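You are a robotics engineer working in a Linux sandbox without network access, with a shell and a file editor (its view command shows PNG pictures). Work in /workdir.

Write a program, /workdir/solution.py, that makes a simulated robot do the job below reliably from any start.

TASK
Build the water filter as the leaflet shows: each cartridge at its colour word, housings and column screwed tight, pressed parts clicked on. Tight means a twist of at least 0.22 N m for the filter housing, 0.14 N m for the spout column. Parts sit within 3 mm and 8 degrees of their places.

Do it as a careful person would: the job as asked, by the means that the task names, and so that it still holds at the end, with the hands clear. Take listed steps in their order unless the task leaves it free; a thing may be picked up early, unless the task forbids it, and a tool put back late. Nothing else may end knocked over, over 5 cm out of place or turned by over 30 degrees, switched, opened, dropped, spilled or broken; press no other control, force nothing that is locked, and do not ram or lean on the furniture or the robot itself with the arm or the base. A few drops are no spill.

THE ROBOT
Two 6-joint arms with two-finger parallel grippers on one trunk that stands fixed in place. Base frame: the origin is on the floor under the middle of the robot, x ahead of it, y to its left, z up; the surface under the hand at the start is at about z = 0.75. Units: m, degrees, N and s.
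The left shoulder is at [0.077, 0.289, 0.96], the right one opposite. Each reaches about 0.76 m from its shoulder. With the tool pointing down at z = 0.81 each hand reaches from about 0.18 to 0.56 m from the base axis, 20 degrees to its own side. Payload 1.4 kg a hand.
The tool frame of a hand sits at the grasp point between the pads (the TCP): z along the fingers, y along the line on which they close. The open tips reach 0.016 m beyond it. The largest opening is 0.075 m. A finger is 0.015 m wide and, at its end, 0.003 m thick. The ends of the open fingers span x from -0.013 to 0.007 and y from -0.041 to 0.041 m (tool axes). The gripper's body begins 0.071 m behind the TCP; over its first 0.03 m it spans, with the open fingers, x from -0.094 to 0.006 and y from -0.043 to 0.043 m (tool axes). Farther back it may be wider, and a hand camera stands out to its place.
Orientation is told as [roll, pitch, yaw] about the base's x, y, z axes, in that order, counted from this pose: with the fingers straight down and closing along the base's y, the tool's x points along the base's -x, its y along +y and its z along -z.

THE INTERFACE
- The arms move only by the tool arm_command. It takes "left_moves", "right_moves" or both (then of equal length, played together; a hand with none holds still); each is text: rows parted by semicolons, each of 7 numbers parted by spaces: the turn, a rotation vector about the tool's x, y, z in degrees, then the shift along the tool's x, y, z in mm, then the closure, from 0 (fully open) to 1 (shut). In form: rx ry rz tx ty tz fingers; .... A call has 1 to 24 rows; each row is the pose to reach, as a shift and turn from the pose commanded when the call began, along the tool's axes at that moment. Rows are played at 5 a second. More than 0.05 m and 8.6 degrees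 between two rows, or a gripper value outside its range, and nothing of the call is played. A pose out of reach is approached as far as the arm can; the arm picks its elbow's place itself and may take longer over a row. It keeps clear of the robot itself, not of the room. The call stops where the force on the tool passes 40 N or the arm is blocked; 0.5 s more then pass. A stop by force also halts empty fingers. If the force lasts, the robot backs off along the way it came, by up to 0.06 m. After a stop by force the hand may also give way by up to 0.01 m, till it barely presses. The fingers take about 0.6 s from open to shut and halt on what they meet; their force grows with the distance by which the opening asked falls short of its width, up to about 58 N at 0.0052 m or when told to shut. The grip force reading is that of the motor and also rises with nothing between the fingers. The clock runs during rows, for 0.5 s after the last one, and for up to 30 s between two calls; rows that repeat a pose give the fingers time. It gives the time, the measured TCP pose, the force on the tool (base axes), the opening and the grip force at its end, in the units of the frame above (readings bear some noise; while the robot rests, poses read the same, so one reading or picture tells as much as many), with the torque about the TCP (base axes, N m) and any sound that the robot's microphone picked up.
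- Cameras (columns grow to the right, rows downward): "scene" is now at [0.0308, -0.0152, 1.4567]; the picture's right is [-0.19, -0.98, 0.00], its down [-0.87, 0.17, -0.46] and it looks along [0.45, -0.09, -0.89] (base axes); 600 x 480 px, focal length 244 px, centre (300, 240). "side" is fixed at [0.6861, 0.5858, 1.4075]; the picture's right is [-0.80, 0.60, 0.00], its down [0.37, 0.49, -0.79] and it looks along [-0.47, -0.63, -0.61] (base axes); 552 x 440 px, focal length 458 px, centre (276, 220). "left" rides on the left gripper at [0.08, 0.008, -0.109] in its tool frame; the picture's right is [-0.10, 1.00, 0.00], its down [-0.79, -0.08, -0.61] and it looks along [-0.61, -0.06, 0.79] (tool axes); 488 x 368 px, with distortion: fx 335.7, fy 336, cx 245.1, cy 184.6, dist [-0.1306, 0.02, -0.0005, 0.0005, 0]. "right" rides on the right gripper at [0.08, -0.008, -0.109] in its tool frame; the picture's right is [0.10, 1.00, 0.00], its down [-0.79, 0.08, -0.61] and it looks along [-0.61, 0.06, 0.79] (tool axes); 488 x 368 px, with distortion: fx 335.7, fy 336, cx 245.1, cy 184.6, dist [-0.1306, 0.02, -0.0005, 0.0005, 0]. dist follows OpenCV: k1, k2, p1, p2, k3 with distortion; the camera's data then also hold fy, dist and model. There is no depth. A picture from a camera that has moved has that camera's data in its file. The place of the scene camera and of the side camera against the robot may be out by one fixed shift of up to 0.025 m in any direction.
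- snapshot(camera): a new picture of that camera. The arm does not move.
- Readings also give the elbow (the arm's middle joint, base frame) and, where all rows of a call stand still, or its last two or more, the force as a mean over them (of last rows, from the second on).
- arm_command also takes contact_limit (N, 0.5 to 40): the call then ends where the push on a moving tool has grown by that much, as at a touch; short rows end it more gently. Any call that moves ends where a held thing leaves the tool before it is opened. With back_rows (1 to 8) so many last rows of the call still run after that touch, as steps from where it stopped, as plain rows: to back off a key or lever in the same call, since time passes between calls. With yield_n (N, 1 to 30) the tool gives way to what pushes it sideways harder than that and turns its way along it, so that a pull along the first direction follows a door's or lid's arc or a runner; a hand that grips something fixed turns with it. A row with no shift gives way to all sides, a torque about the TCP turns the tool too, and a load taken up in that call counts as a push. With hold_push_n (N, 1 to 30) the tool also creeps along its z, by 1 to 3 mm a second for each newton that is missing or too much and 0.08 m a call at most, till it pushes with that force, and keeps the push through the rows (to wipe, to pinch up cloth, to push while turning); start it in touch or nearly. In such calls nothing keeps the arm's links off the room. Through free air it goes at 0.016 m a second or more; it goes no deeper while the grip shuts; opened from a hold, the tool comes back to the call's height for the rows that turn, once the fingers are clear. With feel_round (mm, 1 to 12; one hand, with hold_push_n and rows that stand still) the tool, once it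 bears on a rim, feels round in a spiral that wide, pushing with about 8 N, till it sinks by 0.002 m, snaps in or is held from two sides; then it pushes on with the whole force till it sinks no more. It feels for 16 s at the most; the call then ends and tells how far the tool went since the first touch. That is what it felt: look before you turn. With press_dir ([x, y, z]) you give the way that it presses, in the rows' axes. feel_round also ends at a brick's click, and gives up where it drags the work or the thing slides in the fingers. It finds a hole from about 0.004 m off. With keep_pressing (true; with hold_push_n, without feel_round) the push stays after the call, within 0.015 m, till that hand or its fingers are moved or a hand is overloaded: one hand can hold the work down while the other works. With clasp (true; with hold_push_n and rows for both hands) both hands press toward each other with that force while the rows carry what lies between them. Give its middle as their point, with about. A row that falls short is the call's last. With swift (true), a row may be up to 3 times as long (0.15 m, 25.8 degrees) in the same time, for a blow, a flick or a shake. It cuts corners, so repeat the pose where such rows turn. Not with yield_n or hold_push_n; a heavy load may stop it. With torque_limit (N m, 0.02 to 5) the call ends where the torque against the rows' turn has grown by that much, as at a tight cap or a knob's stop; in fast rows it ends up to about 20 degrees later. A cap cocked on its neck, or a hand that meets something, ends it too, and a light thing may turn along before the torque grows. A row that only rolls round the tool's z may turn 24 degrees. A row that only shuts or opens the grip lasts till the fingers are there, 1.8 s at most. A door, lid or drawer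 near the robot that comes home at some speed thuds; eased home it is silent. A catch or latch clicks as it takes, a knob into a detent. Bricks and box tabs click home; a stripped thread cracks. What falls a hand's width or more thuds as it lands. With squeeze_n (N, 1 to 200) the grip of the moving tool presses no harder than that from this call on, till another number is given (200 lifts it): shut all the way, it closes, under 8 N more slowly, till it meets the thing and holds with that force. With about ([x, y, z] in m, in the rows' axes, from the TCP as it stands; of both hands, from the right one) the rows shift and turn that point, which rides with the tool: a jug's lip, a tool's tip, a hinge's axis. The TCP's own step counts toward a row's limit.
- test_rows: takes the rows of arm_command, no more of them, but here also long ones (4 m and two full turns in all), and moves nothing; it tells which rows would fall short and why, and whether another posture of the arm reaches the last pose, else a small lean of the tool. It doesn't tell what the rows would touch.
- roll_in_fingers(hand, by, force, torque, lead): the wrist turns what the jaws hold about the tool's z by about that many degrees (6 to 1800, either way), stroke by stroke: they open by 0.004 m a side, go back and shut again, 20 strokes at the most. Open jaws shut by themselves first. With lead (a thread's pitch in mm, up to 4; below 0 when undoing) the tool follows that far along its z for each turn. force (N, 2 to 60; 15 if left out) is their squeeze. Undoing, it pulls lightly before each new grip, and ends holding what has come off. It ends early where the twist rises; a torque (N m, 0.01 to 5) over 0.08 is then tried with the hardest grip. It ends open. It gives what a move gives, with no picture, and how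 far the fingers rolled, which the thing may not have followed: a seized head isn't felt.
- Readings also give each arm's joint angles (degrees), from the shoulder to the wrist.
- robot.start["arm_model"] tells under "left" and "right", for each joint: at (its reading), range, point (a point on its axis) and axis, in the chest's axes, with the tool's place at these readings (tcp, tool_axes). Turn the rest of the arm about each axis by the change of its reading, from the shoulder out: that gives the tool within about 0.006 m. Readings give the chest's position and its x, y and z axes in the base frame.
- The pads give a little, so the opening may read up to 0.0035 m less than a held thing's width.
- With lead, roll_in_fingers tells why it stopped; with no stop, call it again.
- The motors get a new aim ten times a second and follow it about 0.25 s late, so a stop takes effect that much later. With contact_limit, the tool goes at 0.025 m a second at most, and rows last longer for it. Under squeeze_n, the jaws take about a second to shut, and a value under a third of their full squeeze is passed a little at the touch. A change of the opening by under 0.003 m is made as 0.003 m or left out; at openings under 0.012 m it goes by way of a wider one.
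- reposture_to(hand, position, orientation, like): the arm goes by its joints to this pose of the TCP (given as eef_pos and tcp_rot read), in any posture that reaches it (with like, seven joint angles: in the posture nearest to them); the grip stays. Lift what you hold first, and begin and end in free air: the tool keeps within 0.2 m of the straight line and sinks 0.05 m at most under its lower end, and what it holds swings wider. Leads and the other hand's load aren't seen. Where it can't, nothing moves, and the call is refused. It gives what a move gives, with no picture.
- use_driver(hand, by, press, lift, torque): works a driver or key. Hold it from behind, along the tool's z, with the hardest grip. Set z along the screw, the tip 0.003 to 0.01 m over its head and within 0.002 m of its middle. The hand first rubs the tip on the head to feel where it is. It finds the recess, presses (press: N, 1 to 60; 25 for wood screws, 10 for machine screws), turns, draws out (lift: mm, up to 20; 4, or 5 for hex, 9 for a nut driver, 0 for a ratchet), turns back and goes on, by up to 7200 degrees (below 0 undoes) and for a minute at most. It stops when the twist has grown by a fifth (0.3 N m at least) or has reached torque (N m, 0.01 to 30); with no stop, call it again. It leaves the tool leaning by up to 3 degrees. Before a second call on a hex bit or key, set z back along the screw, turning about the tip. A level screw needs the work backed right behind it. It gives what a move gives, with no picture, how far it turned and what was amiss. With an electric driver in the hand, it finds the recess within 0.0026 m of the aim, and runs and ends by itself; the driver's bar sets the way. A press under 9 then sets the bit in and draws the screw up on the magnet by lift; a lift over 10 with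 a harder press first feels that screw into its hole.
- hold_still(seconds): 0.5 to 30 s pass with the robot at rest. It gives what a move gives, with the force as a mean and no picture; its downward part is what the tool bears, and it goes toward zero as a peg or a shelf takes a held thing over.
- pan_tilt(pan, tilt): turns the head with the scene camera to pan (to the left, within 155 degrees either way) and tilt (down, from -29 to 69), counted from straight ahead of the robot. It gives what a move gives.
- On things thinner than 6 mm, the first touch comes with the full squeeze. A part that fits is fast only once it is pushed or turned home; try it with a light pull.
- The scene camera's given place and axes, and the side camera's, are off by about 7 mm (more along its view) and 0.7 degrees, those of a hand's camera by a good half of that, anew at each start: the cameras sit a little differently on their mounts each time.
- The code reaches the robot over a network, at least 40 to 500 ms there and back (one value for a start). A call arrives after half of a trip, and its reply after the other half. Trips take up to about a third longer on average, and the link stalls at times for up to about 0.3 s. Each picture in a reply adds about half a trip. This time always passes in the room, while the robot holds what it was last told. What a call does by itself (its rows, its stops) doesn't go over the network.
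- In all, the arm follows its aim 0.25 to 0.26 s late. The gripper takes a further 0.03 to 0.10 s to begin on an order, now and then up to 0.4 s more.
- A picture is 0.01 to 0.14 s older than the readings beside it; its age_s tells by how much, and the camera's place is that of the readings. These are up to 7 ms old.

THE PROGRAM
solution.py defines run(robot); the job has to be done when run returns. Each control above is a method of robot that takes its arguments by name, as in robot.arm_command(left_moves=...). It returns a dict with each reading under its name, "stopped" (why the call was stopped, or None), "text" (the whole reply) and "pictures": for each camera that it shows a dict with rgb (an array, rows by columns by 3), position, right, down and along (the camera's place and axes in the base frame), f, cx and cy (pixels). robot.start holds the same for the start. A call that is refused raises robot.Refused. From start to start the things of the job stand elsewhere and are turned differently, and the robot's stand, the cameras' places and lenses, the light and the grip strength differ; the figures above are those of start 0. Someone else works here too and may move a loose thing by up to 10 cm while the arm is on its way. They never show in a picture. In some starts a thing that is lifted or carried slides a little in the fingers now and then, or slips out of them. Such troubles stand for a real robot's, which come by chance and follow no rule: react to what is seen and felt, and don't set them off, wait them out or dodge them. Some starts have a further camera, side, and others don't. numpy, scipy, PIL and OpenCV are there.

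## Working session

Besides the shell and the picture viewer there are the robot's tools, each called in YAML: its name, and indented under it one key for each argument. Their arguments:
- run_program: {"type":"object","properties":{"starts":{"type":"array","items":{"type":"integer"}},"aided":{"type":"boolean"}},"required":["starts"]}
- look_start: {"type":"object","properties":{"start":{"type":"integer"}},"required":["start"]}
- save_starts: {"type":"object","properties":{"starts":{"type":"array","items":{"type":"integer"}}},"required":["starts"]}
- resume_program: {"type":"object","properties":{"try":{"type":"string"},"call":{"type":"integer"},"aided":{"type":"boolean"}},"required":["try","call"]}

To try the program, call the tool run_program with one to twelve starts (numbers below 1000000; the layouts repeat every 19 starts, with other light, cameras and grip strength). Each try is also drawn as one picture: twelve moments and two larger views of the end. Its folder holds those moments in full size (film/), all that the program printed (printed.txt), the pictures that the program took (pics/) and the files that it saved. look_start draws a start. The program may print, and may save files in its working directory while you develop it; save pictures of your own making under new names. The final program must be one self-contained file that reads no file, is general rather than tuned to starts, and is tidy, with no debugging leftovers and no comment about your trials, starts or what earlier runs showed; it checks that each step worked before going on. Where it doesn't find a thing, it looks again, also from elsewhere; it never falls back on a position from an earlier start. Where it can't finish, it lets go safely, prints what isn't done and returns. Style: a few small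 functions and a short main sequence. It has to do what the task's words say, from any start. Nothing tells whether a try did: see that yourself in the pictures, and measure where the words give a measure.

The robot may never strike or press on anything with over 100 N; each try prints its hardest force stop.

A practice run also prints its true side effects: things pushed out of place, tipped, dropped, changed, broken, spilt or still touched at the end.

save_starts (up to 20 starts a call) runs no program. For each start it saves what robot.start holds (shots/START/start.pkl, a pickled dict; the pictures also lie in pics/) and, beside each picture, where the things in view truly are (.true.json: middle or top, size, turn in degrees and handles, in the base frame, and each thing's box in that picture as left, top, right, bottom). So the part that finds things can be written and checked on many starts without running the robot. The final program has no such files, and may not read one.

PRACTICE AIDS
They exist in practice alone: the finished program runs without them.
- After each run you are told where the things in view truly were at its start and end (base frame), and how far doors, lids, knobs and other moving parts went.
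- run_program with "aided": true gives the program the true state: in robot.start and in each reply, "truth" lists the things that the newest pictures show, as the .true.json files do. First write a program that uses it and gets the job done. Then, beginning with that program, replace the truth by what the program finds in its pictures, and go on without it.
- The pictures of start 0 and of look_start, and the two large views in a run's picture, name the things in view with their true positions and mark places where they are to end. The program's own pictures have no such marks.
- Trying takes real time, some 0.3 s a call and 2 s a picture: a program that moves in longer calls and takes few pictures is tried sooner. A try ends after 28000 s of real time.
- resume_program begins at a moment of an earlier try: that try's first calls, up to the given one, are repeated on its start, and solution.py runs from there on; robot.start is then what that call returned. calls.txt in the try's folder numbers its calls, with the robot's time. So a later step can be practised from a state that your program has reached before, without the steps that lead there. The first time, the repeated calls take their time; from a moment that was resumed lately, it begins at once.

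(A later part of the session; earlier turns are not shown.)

```bash
cd /workdir && cat src/h_*.py src/i_*.py
```

```text
# ---------------------------------------------------------------- what stands on the table

BOX = np.array(list(itertools.product((-125, 125), (-63, 63), (0, 30)))) * MM
TRAY = TABLE + 3.7 * MM
SEEN = .2
# Places (x, y to the hand's own side), pitch and yaw from which a hand sees its half of the table.
SURVEY = ((.44, .05, 20, -90), (.34, .05, 10, -60), (.28, .15, 20, 60), (.28, .25, 20, 60), (.44, .25, 20, 90), (.52, .22, 35, 10),
          (.5, .38, 35, 0), (.34, .35, 20, 90), (.28, .35, 20, -60), (.24, .45, 10, -30), (.46, .46, 25, -45), (.24, .25, -5, 0))


def world():
    return np.eye(4)


def apart(A, B):
    return norm(A[:2, 3] - B[:2, 3])


class Thing:
    """A part, at its pose in the frame of what carries it: the table, the base or a hand."""

    def __init__(self, kind, T):
        self.kind, self.part, self.shape = kind, PARTS[kind], PARTS[kind].shape
        self.carrier, self.local, self.mounted, self.failed, self.turned = world, T, False, [], 0

    def put(self, T, carrier=None):
        self.carrier = carrier or self.carrier
        self.local = inv(self.carrier()) @ T

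    def pose(self):
        return self.carrier() @ self.local

    def top(self):
        return self.pose()[2, 3] + self.shape.height

    def under(self, T, shape):
        """Whether this thing stands under or inside that shape at the pose T."""
        return apart(self.pose(), T) < 15 * MM and self.top() < T[2, 3] + shape.height


class Bench:
    """The hands, the base and the parts: where they are, and how to see them and get by them."""

    def __init__(self, robot):
        self.rig, self.things, self.vacant, self.phantoms = Rig(), [], [], []
        self.hands = [Hand(robot, self.rig, side) for side in ('right', 'left')]

    def on_base(self, points):
        return (abs(carry(inv(self.rig.base()), points)[..., :2]) < BOX[-1, :2]).all(-1)

    def base_blocks(self):
        base = self.rig.base()
        deck = [block(*carry(base, [(x * MM, y * MM, DECK) for x in (-108, 108)]), 21 * MM) for y in (-42, 0, 42)]
        collars = [block(*carry(base, [hole, hole + UP * collar(hole)[0]]), collar(hole)[2], 3 * MM) for hole in HOLES]
        return deck + collars + [block(*carry(base, [PIN, PIN]), 4 * MM, 10 * MM)]

    def obstacles(self, hand):
        if not self.things:
            return [block(UP * .89, UP * .89, 2)]
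        blocks = [one for thing in self.things if thing is not hand.load for one in thing.shape.blocks(thing.pose())]
        return blocks + self.base_blocks() + [block(UP * .762, UP * .762, 2)]

    def move(self, hand, goal):
        """Takes a hand to the goal by the lowest route that keeps clear of everything, with the other out of the way."""
        for other in self.hands:
            if other is not hand and norm(other.pose()[:3, 3] - other.parking[:3, 3]) > .05:
                other.go(*self.route(other, other.parking))
        hand.go(*self.route(hand, goal))

    def route(self, hand, goal):
        start, balls, blocks = hand.pose(), hand.balls(), self.obstacles(hand)

        def margin(goals):
            poses = [start] + hand.path(goals)
            gaps = np.array([clearance(T, balls, blocks) for T in poses])
            way = np.cumsum([0, *norm(np.diff([carry(T, balls[::9, :3])[:, :2] for T in poses], axis=0), axis=2).max(1)])
            needs = np.minimum(np.minimum(gaps[0] + .3 * way, gaps[-1] + .3 * (way[-1] - way)), 22 * MM)
            return (gaps - needs).min() + 3 * MM - sum(not hand.reaches(T) for T in poses[1:-1]) * 4 * MM

        def via(T, z):
            return hand.nearest(raised(T, z - T[2, 3])) if z > T[2, 3] + 5 * MM else None

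        best = margin([goal]), [goal]
        for z in np.arange(min(start[2, 3], goal[2, 3]) + .02, 1.1, .02):
            if best[0] < 0:
                goals = [T for T in (via(start, z), via(goal, z), goal) if T is not None]
                best = max(best, (margin(goals), goals), key=lambda route: route[0])
        if best[0] < 0: say('   ROUTE margin %.1f'%(best[0]*1000), [T[:3,3] for T in best[1]])
        return best[1]

    def mask(self, view, T=None, shape=None):
        """Tells a view what may hide this shape at the pose T or, with none, what may hide the base."""
        others = [thing for thing in self.things if thing.kind != 'seal'
                  and (T is None or not thing.under(raised(T, 9 * MM), shape))]
        beside_base = T is not None and T[2, 3] < TABLE + DECK - 9 * MM
        view.mask([carry(thing.pose(), thing.shape.corners) for thing in others] + [carry(self.rig.base(), BOX)] * int(beside_base))

    def measure(self, view, thing, doubt, seek=0, hidden=-1):
        """Fits a thing to a view from near where it should be. Gives its pose and how well that suits."""
        T, shape = thing.pose(), thing.shape.sunk(hidden)
        self.mask(view, T, shape)
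        starts = [T]
        if seek:
            shifts = grid(int(seek / MM) | 1, 2 * MM)
            scores = colour_score(view, shape, T, shifts) * edge_score(view, shape, T, shifts)[0]
            starts.append(frame(p=shifts[scores.argmax()]) @ T)
        if not shape.drums:
            starts += [T @ twist([np.cos(a) / 6, np.sin(a) / 6, 0, 0, 0, 0]) for T in starts for a in range(6)]
        T, quality, seen = max((fit(view, shape, T, doubt) for T in starts), key=lambda found: found[1])
        fitted(view, thing, T, quality, seen)
        return T, quality * min(seen / (.25 if seek else .1), 1)

    def see_base(self, view):
        self.mask(view)
        self.rig.loosen_base(1, .4)
        b0=self.rig.base()
        seen = self.rig.see_base(view)
        say('    base',seen,deg(inv(b0)@self.rig.base())[2:5])
        return seen

    def vantages(self, hand, point):
        """Poses from which the hand's camera sees this point, as low as is safe."""
        point = point + unit((hand.root[:3, 3] - point) * [1, 1, 0]) * .04
        balls, blocks = hand.balls(), self.obstacles(hand)
        for pitch, swing in (10, 0), (30, 0), (10, 50), (40, 30), (5, -50), (20, -35), (25, 60), (45, -25), (50, 0), (35, -50):
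            R = tool(point, pitch, hand.azimuth(point) + swing * hand.outward)[:3, :3]
            eye, ray = R @ [.08, 0, -.109], R @ [-.35, 0, .937]
            poses = (frame(R, point - eye + ray * (height + eye[2]) / ray[2]) for height in (.12, .15, .18, .21, .24))
            poses = (T for T in poses if T[0, 3] > .18 and hand.reaches(T) and clearance(T, balls, blocks) > 15 * MM)
            yield from itertools.islice(poses, 1)

    def find_base(self, hand):
        """Looks for the base, first where it was last seen."""
        spots = [np.array([x, y, TABLE + DECK]) for x, y in ((.47, -.09), (.36, -.05), (.55, -.1), (.45, .1), (.45, -.25))]
        spots = [self.rig.base()[:3, 3] + UP * DECK] * 3 * self.rig.found + spots * 2
        for count in range(12):
            poses = list(self.vantages(hand, spots.pop(0)))
            if not poses:
                continue
            self.move(hand, poses[count % min(len(poses), 3)])
            view = hand.look()
            if self.things and self.see_base(view):
                return
            if self.things and count == 2:
                self.rig.loosen_base(60, 15)
            if not self.things or count >= 2:
                found, likeliest = self.rig.find_base(view)
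                say('  find_base', hand.side, found, likeliest[:2,3], hand.aligned)
                if found:
                    return
                spots.insert(count % 2, likeliest[:3, 3] + UP * DECK)
        raise Mishap('the base was not found')

    def calibrate(self, hand):
        """Learns the errors of an arm by looking at the base from several sides."""
        self.find_base(hand)
        good = 0
        for T in list(self.vantages(hand, self.rig.base()[:3, 3] + UP * DECK)) * 2:
            if good < 5:
                self.move(hand, T)
                pre=inv(hand.pose())@self.rig.base()
                good += self.rig.see_base(hand.look(), (10, 4, 2))
                say('  cal',good,hand.aligned,deg(pre@inv(inv(hand.pose())@self.rig.base())))
        if good < 3:
            raise Mishap('the base was not seen well enough')

    def survey(self, hand, jitter=0):
        """Views of the hand's half of the table."""
        views, hand.opening = [], 0
        for x, y, pitch, yaw in SURVEY:
            T = tool((x, y * hand.outward, .96), pitch, yaw * hand.outward + jitter)
            if hand.reaches(T):
                self.move(hand, T)
                views.append(hand.look())
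                if not self.things:
                    self.rig.see_base(views[-1])
        return views

    def take_stock(self):
        """Finds the base, calibrates both arms on it and finds the parts."""
        views = []
        self.rig.forget()
        for hand in self.hands:
            hand.aligned, hand.opening = False, OPEN
            self.calibrate(hand)
            views += self.survey(hand)
        self.rig.pin_base()
        for kind in PARTS:
            self.detect(views, kind)

    def detect(self, views, kind, middle=(.47, 0), tiles=(8, 15), leniency=1):
        """Adds the things of this kind that the views show and that are missing."""
        shape, count = PARTS[kind].shape, PARTS[kind].count
        bodies = [carry(thing.pose(), thing.shape.corners) for thing in self.things] + [carry(self.rig.base(), BOX)]
        for view in views:
            view.pose = self.rig.tool(view.hand.side, view.q) @ self.rig.mount(view.hand)
            view.mask(bodies)
        places, scores = scan(views, shape.core, flat(*middle, TRAY if shape.drums else TRAY + 5 * MM), tiles)
        scores[self.on_base(places)] = 0
        for phantom in self.phantoms:
            scores[norm(places[..., :2] - phantom.pose()[:2, 3], axis=2) < 15 * MM] *= .6 if phantom.kind == kind else 1
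        least = .14 if kind in ('housing', 'orange cartridge', 'cap', 'knob', 'limiter') else .26
        while sum(thing.kind == kind for thing in self.things) < count:
            for thing in self.things:
                room = max(thing.shape.radius + shape.radius - 8 * MM, 15 * MM)
                scores[norm(places[..., :2] - thing.pose()[:2, 3], axis=2) < room] = 0
            if scores.max() < least * leniency:
                say('  MISSING', kind, '%.2f'%scores.max(), places.reshape(-1, 3)[scores.argmax()]*1000)
                break
            T = flat(*places.reshape(-1, 3)[scores.argmax()])
            if shape.keyed:
                T = best_heading([view for view in views if view.sight(UP[None] * .02, T)[1][0]], shape, T)
            self.things.append(Thing(kind, T))
            say('  found', kind, '%.2f'%scores.max(), (T[:3,3]*1000).round(), round(np.degrees(heading(T))))

    def loose(self, kind):
        """The things of this kind that are yet to be mounted. With none at hand it looks for them, ever more widely."""
        def found():
            return [thing for thing in self.things if thing.kind == kind and not thing.mounted]

        lost = [phantom.pose() for phantom in self.phantoms if phantom.kind == kind][-1:]
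        for T in lost * (sum(thing.kind == kind for thing in self.things) < PARTS[kind].count):
            self.detect(self.look_round(T[:3, 3]), kind, T[:2, 3], (4, 4))
        for jitter, leniency in (15, .9), (-15, .6):
            if not found():
                self.detect([view for hand in self.hands for view in self.survey(hand, jitter)], kind, leniency=leniency)
        if not found():
            raise Unfinished(f'no {kind} was found')
        return found()

    def nearer(self, point):
        return min(self.hands, key=lambda hand: norm(point - hand.root[:3, 3]))

    def look_round(self, point):
        """Views of the table round a point."""
        hand = self.nearer(point)
        views, hand.opening = [], 0
        for k, shift in enumerate(((0, 0, 0), (.06, .06, 0), (.06, -.06, 0), (-.05, -.06, 0), (-.05, .06, 0))):
            poses = list(self.vantages(hand, np.array([*point[:2], TABLE + DECK]) + shift))
            if poses:
                self.move(hand, poses[k % len(poses)])
                views.append(hand.look())
        return views

    def lose(self, thing):
        """Forgets a thing that is not where it should be."""
        thing.put(thing.pose(), world)
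        self.things.remove(thing)
        self.phantoms.append(thing)
        for hand in self.hands:
            hand.load = None if hand.load is thing else hand.load


# ---------------------------------------------------------------- choosing how to hold a part

# The tool's pose in the part's frame, the height of the fingertips there, the part's width, and what speaks against it.
Grip = namedtuple('Grip', 'frame level width cost')
Plan = namedtuple('Plan', 'cost hand grip poses')
PITCHES = -20, -10, 0, 10, 20, 27, 34, 41, 48, 55, 62
ROOM = 17 * MM


def pitch_cost(pitch):
    return ((pitch - 18) / 20) ** 2


def wall_grip(radius, level, pitch, turn, cost=0):
    """A grip on the wall of a ring, at the ring's +y side."""
    side = 1 if abs(turn) < 90 else -1
    T = flat(0, 0, 0, rad(turn)) @ tool((0, side * radius * MM, level * MM), pitch) @ frame(p=(-pitch / 7 * MM, 0, -16 * MM))
    return Grip(T, level * MM, 4.3 * MM, pitch_cost(pitch) + cost)


@functools.cache
def grips(kind):
    part, found = PARTS[kind], []
    for (rank, level), pitch, turn in itertools.product(enumerate(part.levels), PITCHES, part.turns):
        if kind == 'seal':
            found.append(wall_grip(WALL, level, pitch, turn))
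            continue
        height = level + 6 * np.cos(rad(pitch)) + 6.5 * abs(np.sin(rad(pitch)))
        width = 2 * next(radius for _, high, radius, _ in part.shape.drums if high > level * MM)
        cost = pitch_cost(pitch) + rank * (4 if kind == 'housing' else 1) + (np.sin(rad(turn)) / .35) ** 2
        found.append(Grip(tool(UP * height * MM, pitch, turn) @ frame(p=(0, 0, -10 * MM)), level * MM, width, cost))
    return found


class Site:
    """A pose at which a thing is gripped or let go, and what stands round it. The hand has to reach it from above,
    with the thing at least as high as rise, turned by each of the swings and pushing with this force. A round thing
    may have any heading."""

    def __init__(self, bench, thing, T, rise=0, swings=(0,), force=0, keyed=False):
        self.thing, self.T, self.rise, self.swings, self.force, self.known = thing, T, rise, swings, force, {}
        self.keyed = keyed or thing.shape.keyed
        others = [other for other in bench.things if other is not thing and not other.under(T, thing.shape)]
        self.beside = [one for other in others for one in other.shape.blocks(other.pose())]
        self.below = [block(UP * TABLE, UP * TRAY, 2)]
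        (self.below if bench.on_base(T[:3, 3]) else self.beside).extend(bench.base_blocks())

    def cost(self, hand, grip, T):
        low = T @ grip.frame
        high = raised(low, max(self.rise, clear_of(self.thing, grip)))
        if not (hand.reaches(low) and hand.reaches(high)) or low[1, 3] * hand.outward < -.25:
            return np.inf
        balls = gripper_balls(round(min(grip.width + ROOM, OPEN), 3))
        gap = min(clearance(low, balls, self.beside), clearance(low, balls[54:], self.below)) / MM
        q = np.degrees([hand.joints(low), hand.joints(high)])
        limit = np.minimum(q - np.degrees(LOW), np.degrees(HIGH) - q).min()
        failed = sum(np.exp(-(norm(low - pose) / .3) ** 2 - (apart(low, pose) / .03) ** 2) for pose in self.thing.failed)
        sight = np.linspace([*carry(high, hand.mount[:3, 3]), 0], [*T[:3, 3] + UP * self.thing.shape.height / 2, 8 * MM], 6)
        hidden = min(-clearance(world(), sight, self.beside) / (8 * MM), 1.5)
        weak = 5 * (self.force > 0 and not hand.allows(hand.pressing(low, inv(grip.frame), self.force)))
        faults = (15 - gap) / 4, 7 - gap, (-42 - q[0, 2]) / 6, (8 - limit) / 3, abs(q[0, 4]) / 50, abs(q[0, 5]) / 80, hidden, weak
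        return (np.maximum(faults, 0) ** 2).sum() + 5 * failed if gap > 0 else np.inf

    def turned(self, grip, yaw):
        """The thing's pose with which the tool has this heading."""
        return self.T @ flat(0, 0, 0, rad(yaw + 90) - np.arctan2(*(self.T @ grip.frame)[1::-1, 1]))

    def best(self, hand, grip):
        """The least cost of this grip here, and the thing's pose for it."""
        if (hand, id(grip)) not in self.known:
            yaws = hand.azimuth(self.T[:3, 3]) + np.arange(-90, 91, 15)
            poses = [self.T] if self.keyed else [self.turned(grip, yaw) for yaw in yaws]
            costs = np.array([self.cost(hand, grip, T) for T in poses] + [np.inf] * len(self.swings))
            costs = np.max([np.roll(costs, k) for k in self.swings], 0)
            self.known[hand, id(grip)] = costs.min(), poses[costs.argmin()]
        return self.known[hand, id(grip)]


def clear_of(thing, grip):
    """How far the hand has to rise for its fingers to be well clear of the thing."""
    return thing.shape.height - grip.level + 20 * MM


def plan(bench, choices, *sites):
    """The hand and the grip that serve best at all these sites."""
    best = Plan(np.inf, None, None, None)
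    for grip, hand in itertools.product(sorted(choices, key=lambda grip: grip.cost), bench.hands):
        cost, poses = grip.cost, []
        for site in sites:
            if cost < best.cost:
                more, T = site.best(hand, grip)
                cost, poses = cost + more, poses + [T]
        if cost < best.cost:
            best = Plan(cost, hand, grip, poses)
    return best


def plan_transfer(bench, thing, target):
    """The best plan to take a thing to the target or, where no one grip will do, to a free spot on the way.
    Also tells which of these it is."""
    source, choices = Site(bench, thing, thing.pose()), grips(thing.kind)
    best = plan(bench, choices, source, target)
    total, direct = best.cost, True
    for T in free_spots(bench, thing):
        if total > 14 and apart(T, thing.pose()) > 30 * MM and thing.kind != 'spout':
            spot = Site(bench, thing, T)
            first = plan(bench, choices, source, spot)
            cost = first.cost + 6 + (plan(bench, choices, spot, target).cost if first.cost + 6 < total else 0)
            if cost < total:
                best, total, direct = first, cost, False
    return total, best, direct


def free_spots(bench, thing):
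    """Poses at which a thing can be stood: where others stood before, and on the base's deck."""
    points = bench.vacant + [carry(bench.rig.base(), (x * MM, -38 * MM, DECK)) for x in (-90, 0, 75)]
    blocks = [one for other in bench.things if other is not thing for one in other.shape.blocks(other.pose())]
    foot, blocks = np.array([[0, 0, 0, thing.shape.radius]]), blocks + bench.base_blocks()[3:]
    return [flat(*point, rad(degrees)) for point in points if clearance(frame(p=point), foot, blocks) > 3 * MM
            for degrees in range(0, 360, 45 if thing.shape.keyed else 360)]


def plan_strokes(bench, thing):
    """The hand, the grip, the thing's pose at the start and the angle of the longest stroke that turns it."""
    site, best = Site(bench, thing, thing.pose()), (-np.inf,)
    for hand, grip in itertools.product(bench.hands, grips(thing.kind)):
        poses = [site.turned(grip, hand.azimuth(site.T[:3, 3]) + yaw) for yaw in range(90, -91, -10)]
        costs = [site.cost(hand, grip, T) for T in poses]
        for first, last in itertools.combinations(range(len(poses)), 2):
            worth = 6 * np.log(min(last - first, 14)) - max(costs[first:last + 1]) / 2 - grip.cost / 4 + grip.level / (10 * MM)
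            if worth > best[0] and last - first <= 14:
                best = worth, hand, grip, poses[first], 10 * (last - first)
    if len(best) == 1:
        raise Mishap(f'there is no room to turn the {thing.kind}')
    return best[1:]
```

```bash
cd /workdir && cat src/j_*.py src/k_*.py
```

```text
# ---------------------------------------------------------------- picking and putting

def locate(bench, hand, thing, seek=0):
    """Looks at a loose thing and notes where it is. True if it was seen."""
    def standing(T, z):
        return T if ring else flat(*T[:2, 3], z, heading(T)) @ frame(turn(1, rad(thing.part.lean)))

    old, ring = thing.pose(), thing.kind == 'seal'
    thing.put(standing(old, TABLE + DECK if bench.on_base(old[:3, 3]) else TRAY))
    doubt = spread((7, 7, 1), (5, 5, 2.5)) if ring else spread((.3, .3, 8 if thing.shape.keyed else .01), (5, 5, 1.8))
    T, quality = bench.measure(hand.look(), thing, doubt, seek)
    thing.put(old if quality < SEEN else standing(T, T[2, 3]))
    return quality >= SEEN


def differ(A, B, millimetres, degrees):
    x = untwist(inv(A) @ B)
    return norm(x[3:]) > millimetres * MM or norm(x[:3]) > rad(degrees)


def holds(hand, grip):
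    return -3 * MM < hand.width - grip.width < 2.2 * MM


def pick_up(bench, hand, thing, grip):
    """Grips a thing from the pose above it, and lifts it."""
    hand.go(raised(thing.pose() @ grip.frame, 10 * MM), step=15 * MM)
    hand.go(thing.pose() @ grip.frame, step=5 * MM, free=False)
    if thing.kind != 'seal' and locate(bench, hand, thing) and differ(hand.pose(), thing.pose() @ grip.frame, 3.5, 5):
        hand.go(thing.pose() @ grip.frame, step=5 * MM, free=False)
    say('   at grasp', deg(inv(thing.pose() @ grip.frame) @ hand.pose()))
    hand.jaws(0, 6 if thing.kind == 'seal' else 2, squeeze_n=thing.part.squeeze)
    say('   width %.1f of %.1f' % (hand.width*1000, grip.width*1000))
    if not holds(hand, grip):
        thing.failed.append(hand.pose())
        withdraw(hand, thing, grip)
        raise Mishap(f'the fingers missed the {thing.kind}')
    if thing.kind not in ('seal', 'spout') and not bench.on_base(thing.pose()[:3, 3]):
        bench.vacant.append(thing.pose()[:3, 3])
    hand.load, hand.grip = thing, grip
    thing.put(thing.pose(), hand.pose)
    thing.local[1, 3] -= carry(thing.local, (0, WALL * MM * (thing.kind == 'seal'), grip.level))[1]
    hand.go(raised(hand.pose(), min(clear_of(thing, grip), 35 * MM)), step=10 * MM)


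def withdraw(hand, thing, grip):
    """Eases off, opens and rises clear of the thing."""
    hand.play(hand.q)
    hand.jaws(grip.width + ROOM)
    hand.go(hand.nearest(raised(hand.pose(), clear_of(thing, grip))), step=12 * MM)


def let_go(hand, T, carrier):
    thing, hand.load = hand.load, None
    thing.put(T, carrier)
    withdraw(hand, thing, hand.grip)


def inspect(bench, hand):
    """Looks how the held thing lies in the fingers. Gives the view."""
    thing, view = hand.load, hand.look()
    lean = 4 if thing.kind == 'seal' else 1 if thing.shape.height < 40 * MM or thing.shape.keyed else 2.5
    for degrees, millimetres, seek in (lean, 3, 0), (12, 6, 14 * MM):
        T, quality = bench.measure(view, thing, spread(degrees, millimetres, hand.grip.level), seek)
        if quality >= SEEN and holds(hand, hand.grip):
            thing.put(T)
            hand.grip = hand.grip._replace(frame=inv(thing.local))
            return view
    raise Mishap(f'the {thing.kind} does not lie well in the fingers')


def put_down(bench, hand, T):
    """Stands the held thing at the pose T."""
    bench.move(hand, hand.holding(raised(T, 20 * MM)))
    with contextlib.suppress(Mishap):
        inspect(bench, hand)
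    hand.go(hand.holding(raised(T, 10 * MM)), hand.holding(raised(T, -5 * MM)), step=4 * MM, free=False)
    say('   put down', deg(inv(T) @ hand.load.pose()))
    let_go(hand, flat(*hand.load.pose()[:2, 3], T[2, 3], heading(T)), world)


def fetch(bench, kind, seat):
    """Gets a part of this kind into a hand that can take it to the seat, if need be by way of a spot between."""
    for _ in range(10):
        things = bench.loose(kind)
        target = seat_site(bench, things[0], seat)
        thing = min(things, key=lambda thing: min(plan(bench, grips(kind), Site(bench, thing, thing.pose()), target).cost, 20)
                    + 30 * apart(thing.pose(), target.T))
        total, (_, hand, grip, poses), direct = plan_transfer(bench, thing, target)
        if total == np.inf:
            bench.lose(thing)
            raise Mishap(f'no hand can get at the {kind}')
        say('  plan', kind, (thing.pose()[:3,3]*1000).round(), '%.1f'%total, hand.side, 'direct' if direct else 'RELAY', about(poses[0] @ grip.frame), about(poses[1] @ grip.frame), 'level %d'%round(grip.level*1000))
        thing.put(poses[0])
        hand.opening = min(grip.width + ROOM, OPEN)
        bench.move(hand, raised(poses[0] @ grip.frame, clear_of(thing, grip)))
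        if not locate(bench, hand, thing, 14 * MM):
            say('  NOT THERE')
            bench.lose(thing)
        elif not differ(poses[0], thing.pose(), 9, 12):
            pick_up(bench, hand, thing, grip)
            if direct:
                return hand
            put_down(bench, hand, poses[1])
    raise Mishap(f'the {kind} could not be fetched')


def recover(bench, keep):
    """After a mishap: gets the hands clear, and puts down what they still hold unless it is to be kept."""
    for hand in bench.hands:
        thing = hand.load
        if thing:
            thing.failed.append(hand.pose())
        hand.play(hand.q)
        if thing and not holds(hand, hand.grip):
            bench.lose(thing)
        if not hand.load:
            hand.jaws(max(hand.width + ROOM * (hand.opening < hand.width), hand.opening))
        for _ in range(8):
            if clearance(hand.pose(), hand.balls(), bench.obstacles(hand)) < 5 * MM:
                hand.go(hand.nearest(raised(hand.pose(), 25 * MM)), step=12 * MM)
        if hand.load and not keep:
            plans = [Site(bench, thing, T).best(hand, hand.grip) for T in free_spots(bench, thing)]
            put_down(bench, hand, min(plans, key=lambda plan: plan[0])[1])


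# ---------------------------------------------------------------- mounting

# Where to feel for a hole, in millimetres along and across the hand's heading.
SEARCH = (0, 0), (1.7, 0), (-1.7, 0), (0, 1.7), (0, -1.7), (3.4, 0), (-3.4, 0)
ROCKING = (0, 0), (0, 4), (0, -4), (4, 0), (-4, 0), (0, 0)
PRESSED = {'elbow': 21, 'knob': 26, 'spout': 18}
# The thread's lead, and the twist at which tightening stops.
THREADS = {'housing': (3 * MM, .33), 'column': (2 * MM, .21)}
TURNS, FIRST_TURN = 3 * 360, 45
COLLAR = Shape([(0, 14, 23, CLEAR)])
PINCHES = [wall_grip(22.3, .5, pitch, turn + off, (off / 15) ** 2)
           for pitch in PITCHES for turn in (0, 180) for off in (0, 15, -15, 30, -30, 45, -45)]


def seat_site(bench, thing, seat):
    T = bench.rig.base() @ seat
    tops = [other.top() - T[2, 3] for other in bench.things if other is not thing and other.under(T, thing.shape)]
    rise = max(tops + [max(thing.part.entry, 19 * (thing.kind == 'seal')) * MM]) + 12 * MM
    return Site(bench, thing, T, rise, range(4 if thing.kind in THREADS else 1), PRESSED.get(thing.kind, 0))


def approach(bench, hand, seat):
    """Brings the held thing over its seat. Gives the pose that it is to have, as the camera sees it from there."""
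    thing, sure = hand.load, False
    for _ in range(4):
        site = seat_site(bench, thing, seat)
        cost, T = site.best(hand, hand.grip)
        if cost == np.inf:
            break
        goal, local = hand.holding(raised(T, site.rise)), inv(bench.rig.base()) @ T
        bench.move(hand, goal)
        view = inspect(bench, hand)
        sure |= bench.see_base(view)
        T = bench.rig.base() @ local
        for support in bench.things:
            if support.mounted and support.shape.height > 50 * MM and apart(support.pose(), T) < 15 * MM:
                seen, quality = bench.measure(view, support, spread(.4, (2, 2, 1)), 6 * MM)
                if quality >= SEEN:
                    T, sure = frame(p=(seen - support.pose())[:3] @ [0, 0, support.shape.height, 1]) @ T, True
        if not sure:
            bench.find_base(hand)
            sure = True
        elif not differ(goal, hand.holding(raised(T, site.rise)), 7, 5):
            return T
    raise Mishap(f'the {thing.kind} could not be brought to its place')


def feel_in(hand, T):
    """Gives, one after the other, poses near T over which the held thing has gone in."""
    part, axes = hand.load.part, turn(2, heading(hand.pose() @ frame(DOWN)))
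    for offset in SEARCH:
        seat = frame(p=axes @ (*offset, 0) * MM) @ T
        depth, needed = {'housing': (4, -3), 'column': (7, 3.5)}.get(hand.load.kind, (8, 4.3))
        if hand.peck(raised(seat, part.entry * MM), depth * MM) > needed * MM:
            yield seat
        hand.go(hand.holding(raised(seat, (part.entry + 7) * MM)), step=5 * MM, free=False)
    raise Mishap(f'the {hand.load.kind} did not go in')


def press_on(hand, T):
    """Pushes the held thing ever harder till it clicks."""
    hand.heard = ''
    seat = next(feel_in(hand, T))
    most = PRESSED[hand.load.kind]
    pushes = [(force, 0, 0) for force in np.linspace(3, most, 5)] + [(most + 4, *lean) for lean in ROCKING]
    for force, *lean in pushes:
        if 'snap' not in hand.heard:
            hand.push(seat @ twist([*rad(lean), 0, 0, 0, 0]), force)
            say('    push %.0f'%force, lean, '%.1f'%(hand.height_over(seat)*1000), hand.heard, hand.robot.last[hand.side+'_ft_force'], hand.robot.last[hand.side+'_ft_torque'])
    hand.push(seat, 0)
    say('    eased', deg(inv(seat) @ hand.load.pose()))
    if 'snap' not in hand.heard:
        raise Mishap(f'the {hand.load.kind} did not click')


def drop_in(hand, T):
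    """Lowers the held thing into its hole."""
    seat = next(feel_in(hand, T))
    hand.go(hand.holding(seat), step=4 * MM, free=False)
    say('    lowered', deg(inv(seat) @ hand.load.pose()))
    height = hand.push(seat, 2)
    say('    pushed', deg(inv(seat) @ hand.load.pose()))
    if height > 6 * MM:
        raise Mishap(f'the {hand.load.kind} did not go down')


def swing(hand, T, G, first, last, step=7, **options):
    """Turns the tool, whose pose in the frame T is G, clockwise round T's upright from one angle to another.
    Gives the angle reached, and whether a twist stopped it."""
    angles = np.linspace(first, last, int(abs(last - first) / step) + 2)[1:]
    poses = [T @ flat(0, 0, 0, -rad(angle)) @ G for angle in angles]
    stopped = hand.follow(poses, free=last < first, swift=step > 8, **options)
    return -np.degrees(heading(inv(T) @ hand.pose() @ inv(G))), stopped


def start_thread(hand, T):
    """Turns the held thing onto its thread till a pull shows that it has caught."""
    for seat in feel_in(hand, T):
        height = hand.push(seat, 2)
        swing(hand, raised(seat, height - 2 * MM), hand.grip.frame, 0, FIRST_TURN)
        turned = seat @ flat(0, 0, 0, -rad(FIRST_TURN))
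        lift = hand.push(turned, -3) - height
        say('    thread height %.1f lift %.1f'%(height*1000, lift*1000))
        if lift < 5 * MM:
            hand.push(turned, 0)
            hand.load.turned = FIRST_TURN
            return
        swing(hand, raised(seat, height + lift), hand.grip.frame, FIRST_TURN, 0)


def screw_home(bench, thing, seat):
    """Turns a thing down its thread stroke by stroke, and tightens it slowly."""
    (lead, torque), base = THREADS[thing.kind], bench.rig.base
    hand, grip, start, span = plan_strokes(bench, thing)
    say('  strokes', hand.side, about(start @ grip.frame), span, 'level %d'%round(grip.level*1000))
    hand.opening = min(grip.width + ROOM, OPEN)
    bench.move(hand, raised(start @ grip.frame, clear_of(thing, grip)))
    view = hand.look()
    bench.see_base(view)
    axis, quality = bench.measure(view, thing, spread(.3, (1, 1, 3)))
    if quality < SEEN:
        raise Mishap(f'the {thing.kind} was not seen on its thread')
    low = flat(*axis[:2, 3], (base() @ seat)[2, 3], heading(start))
    angle, snug = 0, False
    hand.go(raised(low, lead * max(TURNS - thing.turned, 0) / 360) @ grip.frame, step=10 * MM)
    while thing.turned < TURNS + 400:
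        T = raised(low, lead * max(TURNS - thing.turned, 0) / 360)
        first = min(angle, max(span / 2 - 15, 0)) if snug else 0
        swing(hand, T, grip.frame, angle, first, 15)
        hand.jaws(0, squeeze_n=45 if snug else 20)
        if not holds(hand, grip):
            raise Mishap(f'the fingers missed the {thing.kind}')
        if snug:
            angle, stopped = swing(hand, T, grip.frame, first, min(first + 32, span), 1.5, torque_limit=torque)
        elif thing.turned + span < TURNS - 40:
            angle, stopped = swing(hand, T, grip.frame, first, span, 13)
        else:
            angle, stopped = swing(hand, T, grip.frame, first, span, torque_limit=.15)
        thing.turned += angle - first
        say('    stroke', snug, '%.0f..%.0f'%(first, angle), 'turned %.0f'%thing.turned, stopped, hand.robot.last[hand.side+'_ft_torque'], deg(inv(T) @ hand.pose() @ inv(grip.frame))[3:], hand.heard)
        if snug and stopped:
            TIGHT(hand, T, grip.frame, angle)
            withdraw(hand, thing, grip)
            return check_seated(bench, hand, thing, seat)
        snug = stopped
        hand.opening = grip.width + ROOM
    raise Mishap(f'the {thing.kind} did not come tight')


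def low_side(view, seat):
    """How surely a seal is round the collar at the seat, and the heading of its low side if it hangs askew there."""
    hanging = frame(turn(0, rad(-16.5)), (0, MM, 7.5 * MM))
    ring, eye, found = circle(UP * 2.3 * MM, WALL * MM, 0, 48)[0], carry(inv(seat), view.pose[:3, 3]), []
    for angle in None, *rad(range(0, 360, 15)):
        points = ring if angle is None else carry(flat(0, 0, 0, angle) @ hanging, ring)
        pixels, seen = view.sight(points, seat)
        seen &= COLLAR.visible(points, eye)
        found.append((sample(likeness(view, BLACK), pixels)[seen].sum() / (seen.sum() + 1), angle))
    say('    seal flat %.2f'%found[0][0], 'hang %.2f %.0f'%(max(found[1:])[0], np.degrees(max(found[1:])[1])))
    return max(found, key=lambda one: one[0])


def lay_seal(hand, T):
    """Hooks the far side of the held seal over its collar and draws it up against that."""
    tilt,pull=VAR(hand,'lay',((0,0),(10,3),(7,3),(13,3)))
    tilted = T @ frame(turn(0, rad(tilt)))
    tips = carry(hand.holding(tilted), np.array([(6.5, 0, 16), (-6, 0, 16)]) * MM)[:, 2].min()
    low = hand.holding(raised(tilted, T[2, 3] + 13 * MM - tips))
    hand.go(*(frame(p=T[:3, :3] @ (0, y, z) * MM) @ low for y, z in ((-pull, 12), (-pull, 0), (pull, 0))), step=3 * MM, free=False)
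    say('    release', deg(inv(T) @ hand.load.pose()))


def sightings(bench, hand, thing):
    """Views of a thing on the base: from where the hand is, and then from other sides."""
    for T in [None, *bench.vantages(hand, thing.pose()[:3, 3] + UP * thing.shape.height / 2)][:4]:
        if T is not None:
            bench.move(hand, T)
        view = hand.look()
        bench.see_base(view)
        yield view


def settle_seal(bench, hand, thing):
    """Where a seal hangs askew on its collar, pinches its low side to the collar and lifts that till it falls."""
    for _ in range(4):
        found = (low_side(view, thing.pose()) for view in sightings(bench, hand, thing))
        sure, angle = next((one for one in found if one[0] > .5), (0, None))
        if not sure:
            bench.lose(thing)
        if angle is None:
            break
        _, hand, grip, poses = plan(bench, PINCHES, Site(bench, thing, thing.pose() @ flat(0, 0, 0, angle), 35 * MM, keyed=True))
        hand.opening = grip.width + ROOM
        say('    pinch', hand.side, about(poses[0] @ grip.frame))
        bench.move(hand, raised(poses[0] @ grip.frame, 35 * MM))
        hand.go(poses[0] @ grip.frame, step=4 * MM, free=False)
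        squeeze,lift=VAR(hand,'pinch',((3,12),(6,18),(10,8)))
        hand.jaws(0, 6, squeeze_n=squeeze)
        say('    width %.1f'%(hand.width*1000), deg(inv(poses[0] @ grip.frame) @ hand.pose()), SEALS(thing))
        hand.go(raised(hand.pose(), lift * MM), step=3 * MM, free=False)
        say('    width %.1f'%(hand.width*1000), deg(inv(poses[0] @ grip.frame) @ hand.pose()), SEALS(thing))
        hand.jaws(grip.width + ROOM)
        hand.go(raised(poses[0] @ grip.frame, 40 * MM), step=10 * MM)
    if angle is not None or not sure:
        raise Mishap('the seal did not lie down round its collar')
    thing.mounted = True


def check_seated(bench, hand, thing, seat):
    """Looks, if need be from several sides, whether a thing sits on its seat."""
    thing.put(bench.rig.base() @ seat, bench.rig.base)
    hidden = -1 if thing.kind in ('cap', *PRESSED, *THREADS) else thing.part.entry * MM
    for view in sightings(bench, hand, thing):
        T, quality = bench.measure(view, thing, spread((1, 1, 5), (1, 1, 3)), hidden=hidden)
        if quality >= SEEN and not differ(T, thing.pose(), 3, 7):
            thing.mounted = True
            return
    bench.lose(thing)
    raise Mishap(f'the {thing.kind} was not seen on its seat')


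def mount(bench, kind, seat):
    """Puts a part of this kind on its seat, or goes on with one that is on the way there."""
    started = [thing for thing in bench.things if thing.kind == kind and thing.carrier == bench.rig.base and not thing.mounted]
    if started and kind in THREADS:
        return screw_home(bench, started[0], seat)
    if started and kind == 'seal':
        return settle_seal(bench, bench.nearer(started[0].pose()[:3, 3]), started[0])
    hand = next((hand for hand in bench.hands if hand.load), None) or fetch(bench, kind, seat)
    thing, T = hand.load, approach(bench, hand, seat)
    if kind == 'seal':
        lay_seal(hand, T)
        let_go(hand, bench.rig.base() @ seat, bench.rig.base)
        say('    truth', SEALS(thing))
        return settle_seal(bench, hand, thing)
    if kind in THREADS:
        start_thread(hand, T)
        let_go(hand, raised(bench.rig.base() @ seat, 3 * THREADS[kind][0]), bench.rig.base)
        return screw_home(bench, thing, seat)
    (press_on if kind in PRESSED else drop_in)(hand, T)
    let_go(hand, bench.rig.base() @ seat, bench.rig.base)
    check_seated(bench, hand, thing, seat)


# ---------------------------------------------------------------- the job

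def leaflet(rig):
    """The parts and their places on the base, in the leaflet's order."""
    colours = 'white cartridge', 'black cartridge', 'orange cartridge'
    sockets = sorted(range(3), key=lambda k: carry(rig.base(), SOCKETS[k])[1])
    return ([('seal', SOCKETS[k]) for k in sockets] + [(colours[k], SOCKETS[k]) for k in sockets]
            + [(kind, SOCKETS[k]) for kind in ('cap', 'housing') for k in sockets]
            + [('strainer', INLET), ('limiter', OUTLET), ('elbow', INLET), ('column', OUTLET), ('knob', PIN), ('spout', OUTLET)])


def persist(bench, action, *arguments):
    """Does a step, and tries again after a mishap."""
    for attempt in range(6):
        try:
            if attempt:
                recover(bench, keep=attempt % 2)
            return action(bench, *arguments)
        except Mishap as mishap:
            say('  MISHAP', mishap)
            trouble = mishap
    raise Unfinished(trouble)


def run(robot):
    bench, steps = Bench(robot), None
    try:
        persist(bench, Bench.take_stock)
        steps = leaflet(bench.rig)
        while steps:
            kind, place = steps[0]
            mark(bench, steps)
            persist(bench, mount, kind, flat(*place + UP * PARTS[kind].seat * MM, -np.pi / 2))
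            steps.pop(0)
    except (Unfinished, robot.Refused) as trouble:
        print(f'Stopped: {trouble}. Not mounted:', ', '.join(kind for kind, _ in steps) if steps else 'all parts')
        with contextlib.suppress(Mishap):
            recover(bench, keep=False)
    for hand in bench.hands:
        with contextlib.suppress(Mishap):
            hand.go(*bench.route(hand, hand.parking))
```

```bash
cd /workdir && cat src/dev.py x1.py ed.py off.py calls.py; ls runs
```

```text
import pickle,time,traceback
np.set_printoptions(precision=1,suppress=True,linewidth=200)
LOG=[];_out=open('dev.txt','w');TIGHT=lambda *a:None;ONLY=None;STOP=None;BLOB=None;SPY=[]
def say(*a): print(*a,file=_out,flush=True)
def deg(T): x=untwist(T);return np.r_[np.degrees(x[:3]),x[3:]*1000].round(1)
def about(T):
    yaw=np.arctan2(T[1,1],T[0,1])-np.pi/2;z=turn(2,-yaw)@T[:3,2]
    return 'p%d y%d'%(round(np.degrees(np.arctan2(z[0],-z[2]))),round((np.degrees(yaw)+180)%360-180))
def extra(r):
    return {k:str(v)[:90] for k,v in r.items() if not(k.startswith(('left_','right_','chest','head','stopped')) or k in('text','time_s','truth','pictures') or 'allow a turn' in k or 'so far' in k)}
class Spy:
    def __init__(s,robot): s.r=robot;s.start=robot.start;s.Refused=robot.Refused;s.n=0;s.last=robot.start;s.truth=robot.start.get('truth',[]);SPY.append(s)
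    def __getattr__(s,name):
        def call(**k):
            s.n+=1;r=getattr(s.r,name)(**k);s.truth=r.get('truth',s.truth)
            if name=='snapshot': s.pic=r['pictures'][k['camera']]
            else:
                s.last=r;o={a:b for a,b in k.items() if not a.endswith('_moves')}
                LOG.append(('call',s.n,name,k,{a:b for a,b in r.items() if a not in('pictures','truth','text')}))
                if (r.get('stopped') and 'torque grew' not in r['stopped']) or extra(r): say('   #%d %.0fs'%(s.n,r['time_s']),o or '',(r.get('stopped') or '')[:90],extra(r) or '')
            return r
        return call
_look=Hand.look
def look(h):
    v=_look(h);v.n=h.robot.n;v.rec=dict(pic=h.robot.pic,q=h.q.copy(),mount=h.mount,x=h.rig.x.copy(),P=h.rig.P.copy(),width=h.width,truth=h.robot.truth,fits=[],things=[(t.kind,t.pose(),t.mounted) for t in BENCH[0].things])
    LOG.append(('snap',h.robot.n,h.side,v.rec));return v
Hand.look=look
def fitted(view,thing,T,quality,seen):
    view.rec['fits'].append((thing.kind,thing.pose(),T,quality,view.pose.copy()))
    say('    #%d fit'%view.n,thing.kind[:9],'held' if view.hand.load is thing else '','q %.2f seen %.2f'%(quality,seen),deg(inv(thing.pose())@T)[:3],((T-thing.pose())[:3,3]*1000).round(1),'z %.1f'%(T[2,3]*1000))
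def TRUE(name,p):
    c=[t for t in SPY[0].truth if name in t['name']]
    return min(c,key=lambda t:norm(np.array(t['centre'][:2])-p[:2])) if c else {}
def SEALS(thing): t=TRUE('seal',thing.pose()[:3,3]);return t and (t['tilt'],t['foot_top_z'])
VN={}
def VAR(hand,name,options):
    VN[name]=VN.get(name,int(abs(SPY[0].start['left_eef_pos'][0]*1e4+SPY[0].start['right_eef_pos'][1]*1e4)))+1;o=options[VN[name]%len(options)];say('    VAR',name,o);return o
BENCH=[];_init=Bench.__init__
def init(b,robot): _init(b,robot);BENCH.append(b)
Bench.__init__=init
HK=('asked','way','read','q','opening','trusted','aligned','aim','mount','width')
def mark(b,steps):
    n=SPY[0].n;car=lambda t:'base' if t.carrier==b.rig.base else 'world'
    th=lambda L:[(t.kind,car(t),t.local,t.mounted) for t in L]
    LOG.append(('mark',n,dict(x=b.rig.x.copy(),P=b.rig.P.copy(),hands=[{k:copy.deepcopy(getattr(h,k)) for k in HK} for h in b.hands],things=th(b.things),vacant=list(b.vacant),left=len(steps))))
    say('MARK',n,'t=%.0f'%SPY[0].last['time_s'],'step',19-len(steps) if not ONLY else 0,steps[0][0],'cpu %.0f'%time.process_time())
    if STOP and 19-len(steps)>=STOP: raise Unfinished('dev stop')
def restore(b,d):
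    b.rig.x,b.rig.P,b.rig.found=d['x'].copy(),d['P'].copy(),True;b.vacant=list(d['vacant']);b.things=[]
    for h,s in zip(b.hands,d['hands']): vars(h).update(s)
    for kind,car,local,mounted in d['things']:
        t=Thing(kind,local);t.carrier=b.rig.base if car=='base' else world;t.mounted=mounted;b.things.append(t)
_run=run
def run(robot):
    global leaflet
    spy=Spy(robot)
    if BLOB:
        spy.n,d,start=pickle.loads(zlib.decompress(base64.b85decode(BLOB)));spy.start=spy.last=start;_leaflet=leaflet
        Bench.take_stock=lambda b:restore(b,d);leaflet=lambda rig:_leaflet(rig)[-d['left']:]
    elif ONLY:
        _leaflet=leaflet;leaflet=lambda rig:[_leaflet(rig)[k-1] for k in ONLY]
    if not BLOB: LOG.append(('start',{k:v for k,v in robot.start.items() if k.startswith(('left_','right_','time'))}|{'pictures':{s:{k:v for k,v in robot.start['pictures'][s].items() if k!='rgb'} for s in('left','right')}}))
    try: _run(spy)
    except Exception: say(traceback.format_exc());print('EXC')
    say('END',spy.n,'t=%.0f'%spy.last['time_s'],'cpu %.0f'%time.process_time())
    if BLOB: LOG.append(('start',start))
    pickle.dump(LOG,open('log.pkl','wb'))
ONLY=[1,2,3,16,17,18]
def TIGHT(hand,T,G,angle):
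    most=VAR(hand,'most',(.4,.4,.9));hand.jaws(0,squeeze_n=58)
    for more in (0,2,4,6,9,12,16,20,25,30,36,42,50):
        a,_=swing(hand,T,G,angle+more-.1,angle+more,rest=3);r=hand.robot.last
        say('      static',more,'%.1f'%(a-angle),r[hand.side+'_ft_torque'][2],r[hand.side+'_ft_force'],hand.heard,TRUE('column',T[:3,3]).get('yaw'),TRUE('column',T[:3,3]).get('foot_top_z'))
        if r[hand.side+'_ft_torque'][2]>most: break
def sub(p,*pairs):
    import glob
    p=glob.glob('/workdir/src/'+p+'*.py')[0];s=open(p).read()
    for old,new in zip(pairs[::2],pairs[1::2]):
        assert s.count(old)==1,(p,old,s.count(old));s=s.replace(old,new)
    open(p,'w').write(s)
import glob,pickle,time,sys,os,json
for f in sorted(glob.glob('/workdir/src/[a-z]_*.py')): exec(compile(open(f).read(),f,'exec'))
exec(open('/workdir/src/dev.py').read().replace("open('dev.txt','w')","sys.stdout"))
from vis import show,tile
np.set_printoptions(precision=2,suppress=True,linewidth=200)
class H_: load=None
def rundir(run): return sorted(glob.glob(f'/workdir/runs/{run}*'))[-1] if not os.path.isdir(f'/workdir/runs/{run}') else f'/workdir/runs/{run}'
def load(run): return pickle.load(open(rundir(run)+'/log.pkl','rb'))
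def mkview(l,x=None):
    d=l[3];rig=Rig();rig.x=(d.get('x2',d['x']) if x is None else x).copy();rig.P=d['P'].copy();h=H_();h.side=l[2];h.q=d['q'];h.mount=d['mount'];h.width=d['width']
    v=View(d['pic'],rig.camera(h));v.rig=rig;v.hand=h;v.tool=rig.tool(h.side,h.q);v.raw=d['pic']['rgb'];v.truth=d['truth'];v.n=l[1];v.side=l[2];v.fits=d.get('fits',[]);v.things=d.get('things',[]);v.rec={'fits':[]}
    v.gripper=v.project(gripper_pieces(h.width),v.tool);v.mask();v.q=h.q;v.tag=d.get('tag')
    return v
def views(run,ns=None): return [mkview(l) for l in load(run) if l[0]=='snap' and (ns is None or l[1] in ns)]
def benchof(v):
    b=Bench.__new__(Bench);b.rig=v.rig;b.things=[];b.vacant=[];b.phantoms=[]
    for k,T,m in v.things: t=Thing(k,T);t.mounted=m;b.things.append(t)
    return b
def label(im,t):
    im=np.ascontiguousarray(im);cv2.putText(im,str(t),(4,18),0,.6,(255,255,0),2);return im
def overlay(v):
    out=[]
    for kind,T0,T,q,pose in v.fits:
        p=v.pose;v.pose=pose;out.append((v.project(PARTS[kind].shape.outline(carry(inv(T),pose[:3,3]))[0],T),(255,0,255) if q>.2 else (255,255,0)));v.pose=p
    return out
def mosaic(V,cols=4,s=1,out='v/a.png',pts=overlay,box=None):
    tile([label(show(v.raw,None,s,box=box,gain=200/np.percentile(v.raw,97),pts=pts(v))[::-1,::-1],f'#{v.n}') for v in V],out,cols)
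if __name__=='__main__':
    ns=set()
    for a in sys.argv[2].split(','): a=a.split('-');ns|=set(range(int(a[0]),int(a[-1])+1))
    V=views(sys.argv[1],ns);mosaic(V,int(sys.argv[3]) if len(sys.argv)>3 else min(4,len(V)),float(sys.argv[4]) if len(sys.argv)>4 else 1);print([v.n for v in V])
import pickle,sys
L=pickle.load(open(f'/workdir/runs/{sys.argv[1]}/log.pkl','rb'));want=set()
for a in sys.argv[2:]:
    a=a.split('-');want|=set(range(int(a[0]),int(a[-1])+1))
for l in L:
    if l[0]=='call' and l[1] in want:
        k,r=l[3],l[4];side='left' if 'left_moves' in k or k.get('hand')=='left' else 'right';rows=k.get(side+'_moves','').split(';')
        print(l[1],r['time_s'],side[0],len(rows),' '.join('%.1f'%float(x) for x in rows[-1].split()),{a:b for a,b in k.items() if 'moves' not in a and a!='press_dir'} or '',r[side+'_eef_pos'],r[side+'_tcp_rot'],r[side+'_ft_force'],r[side+'_width'],r[side+'_gripper_force'],(r['stopped'] or '')[:60])
002_start5
003_start0
004_start0
005_start0
005_start15
005_start4
006_start4
007_start4
008_start4
009_start4
010_start4
011_start4
012_start4
013_start4
014_start4
015_start11
016_start4
017_start4
018_start4
019_start1
019_start13
019_start16
019_start5
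020_start19
020_start20
020_start26
020_start30
020_start33
020_start36
021_start4
022_start4
023_start38
023_start42
023_start45
023_start47
024_start57
024_start58
024_start59
024_start60
024_start61
024_start62
024_start63
024_start64
024_start65
024_start66
024_start67
024_start68
```

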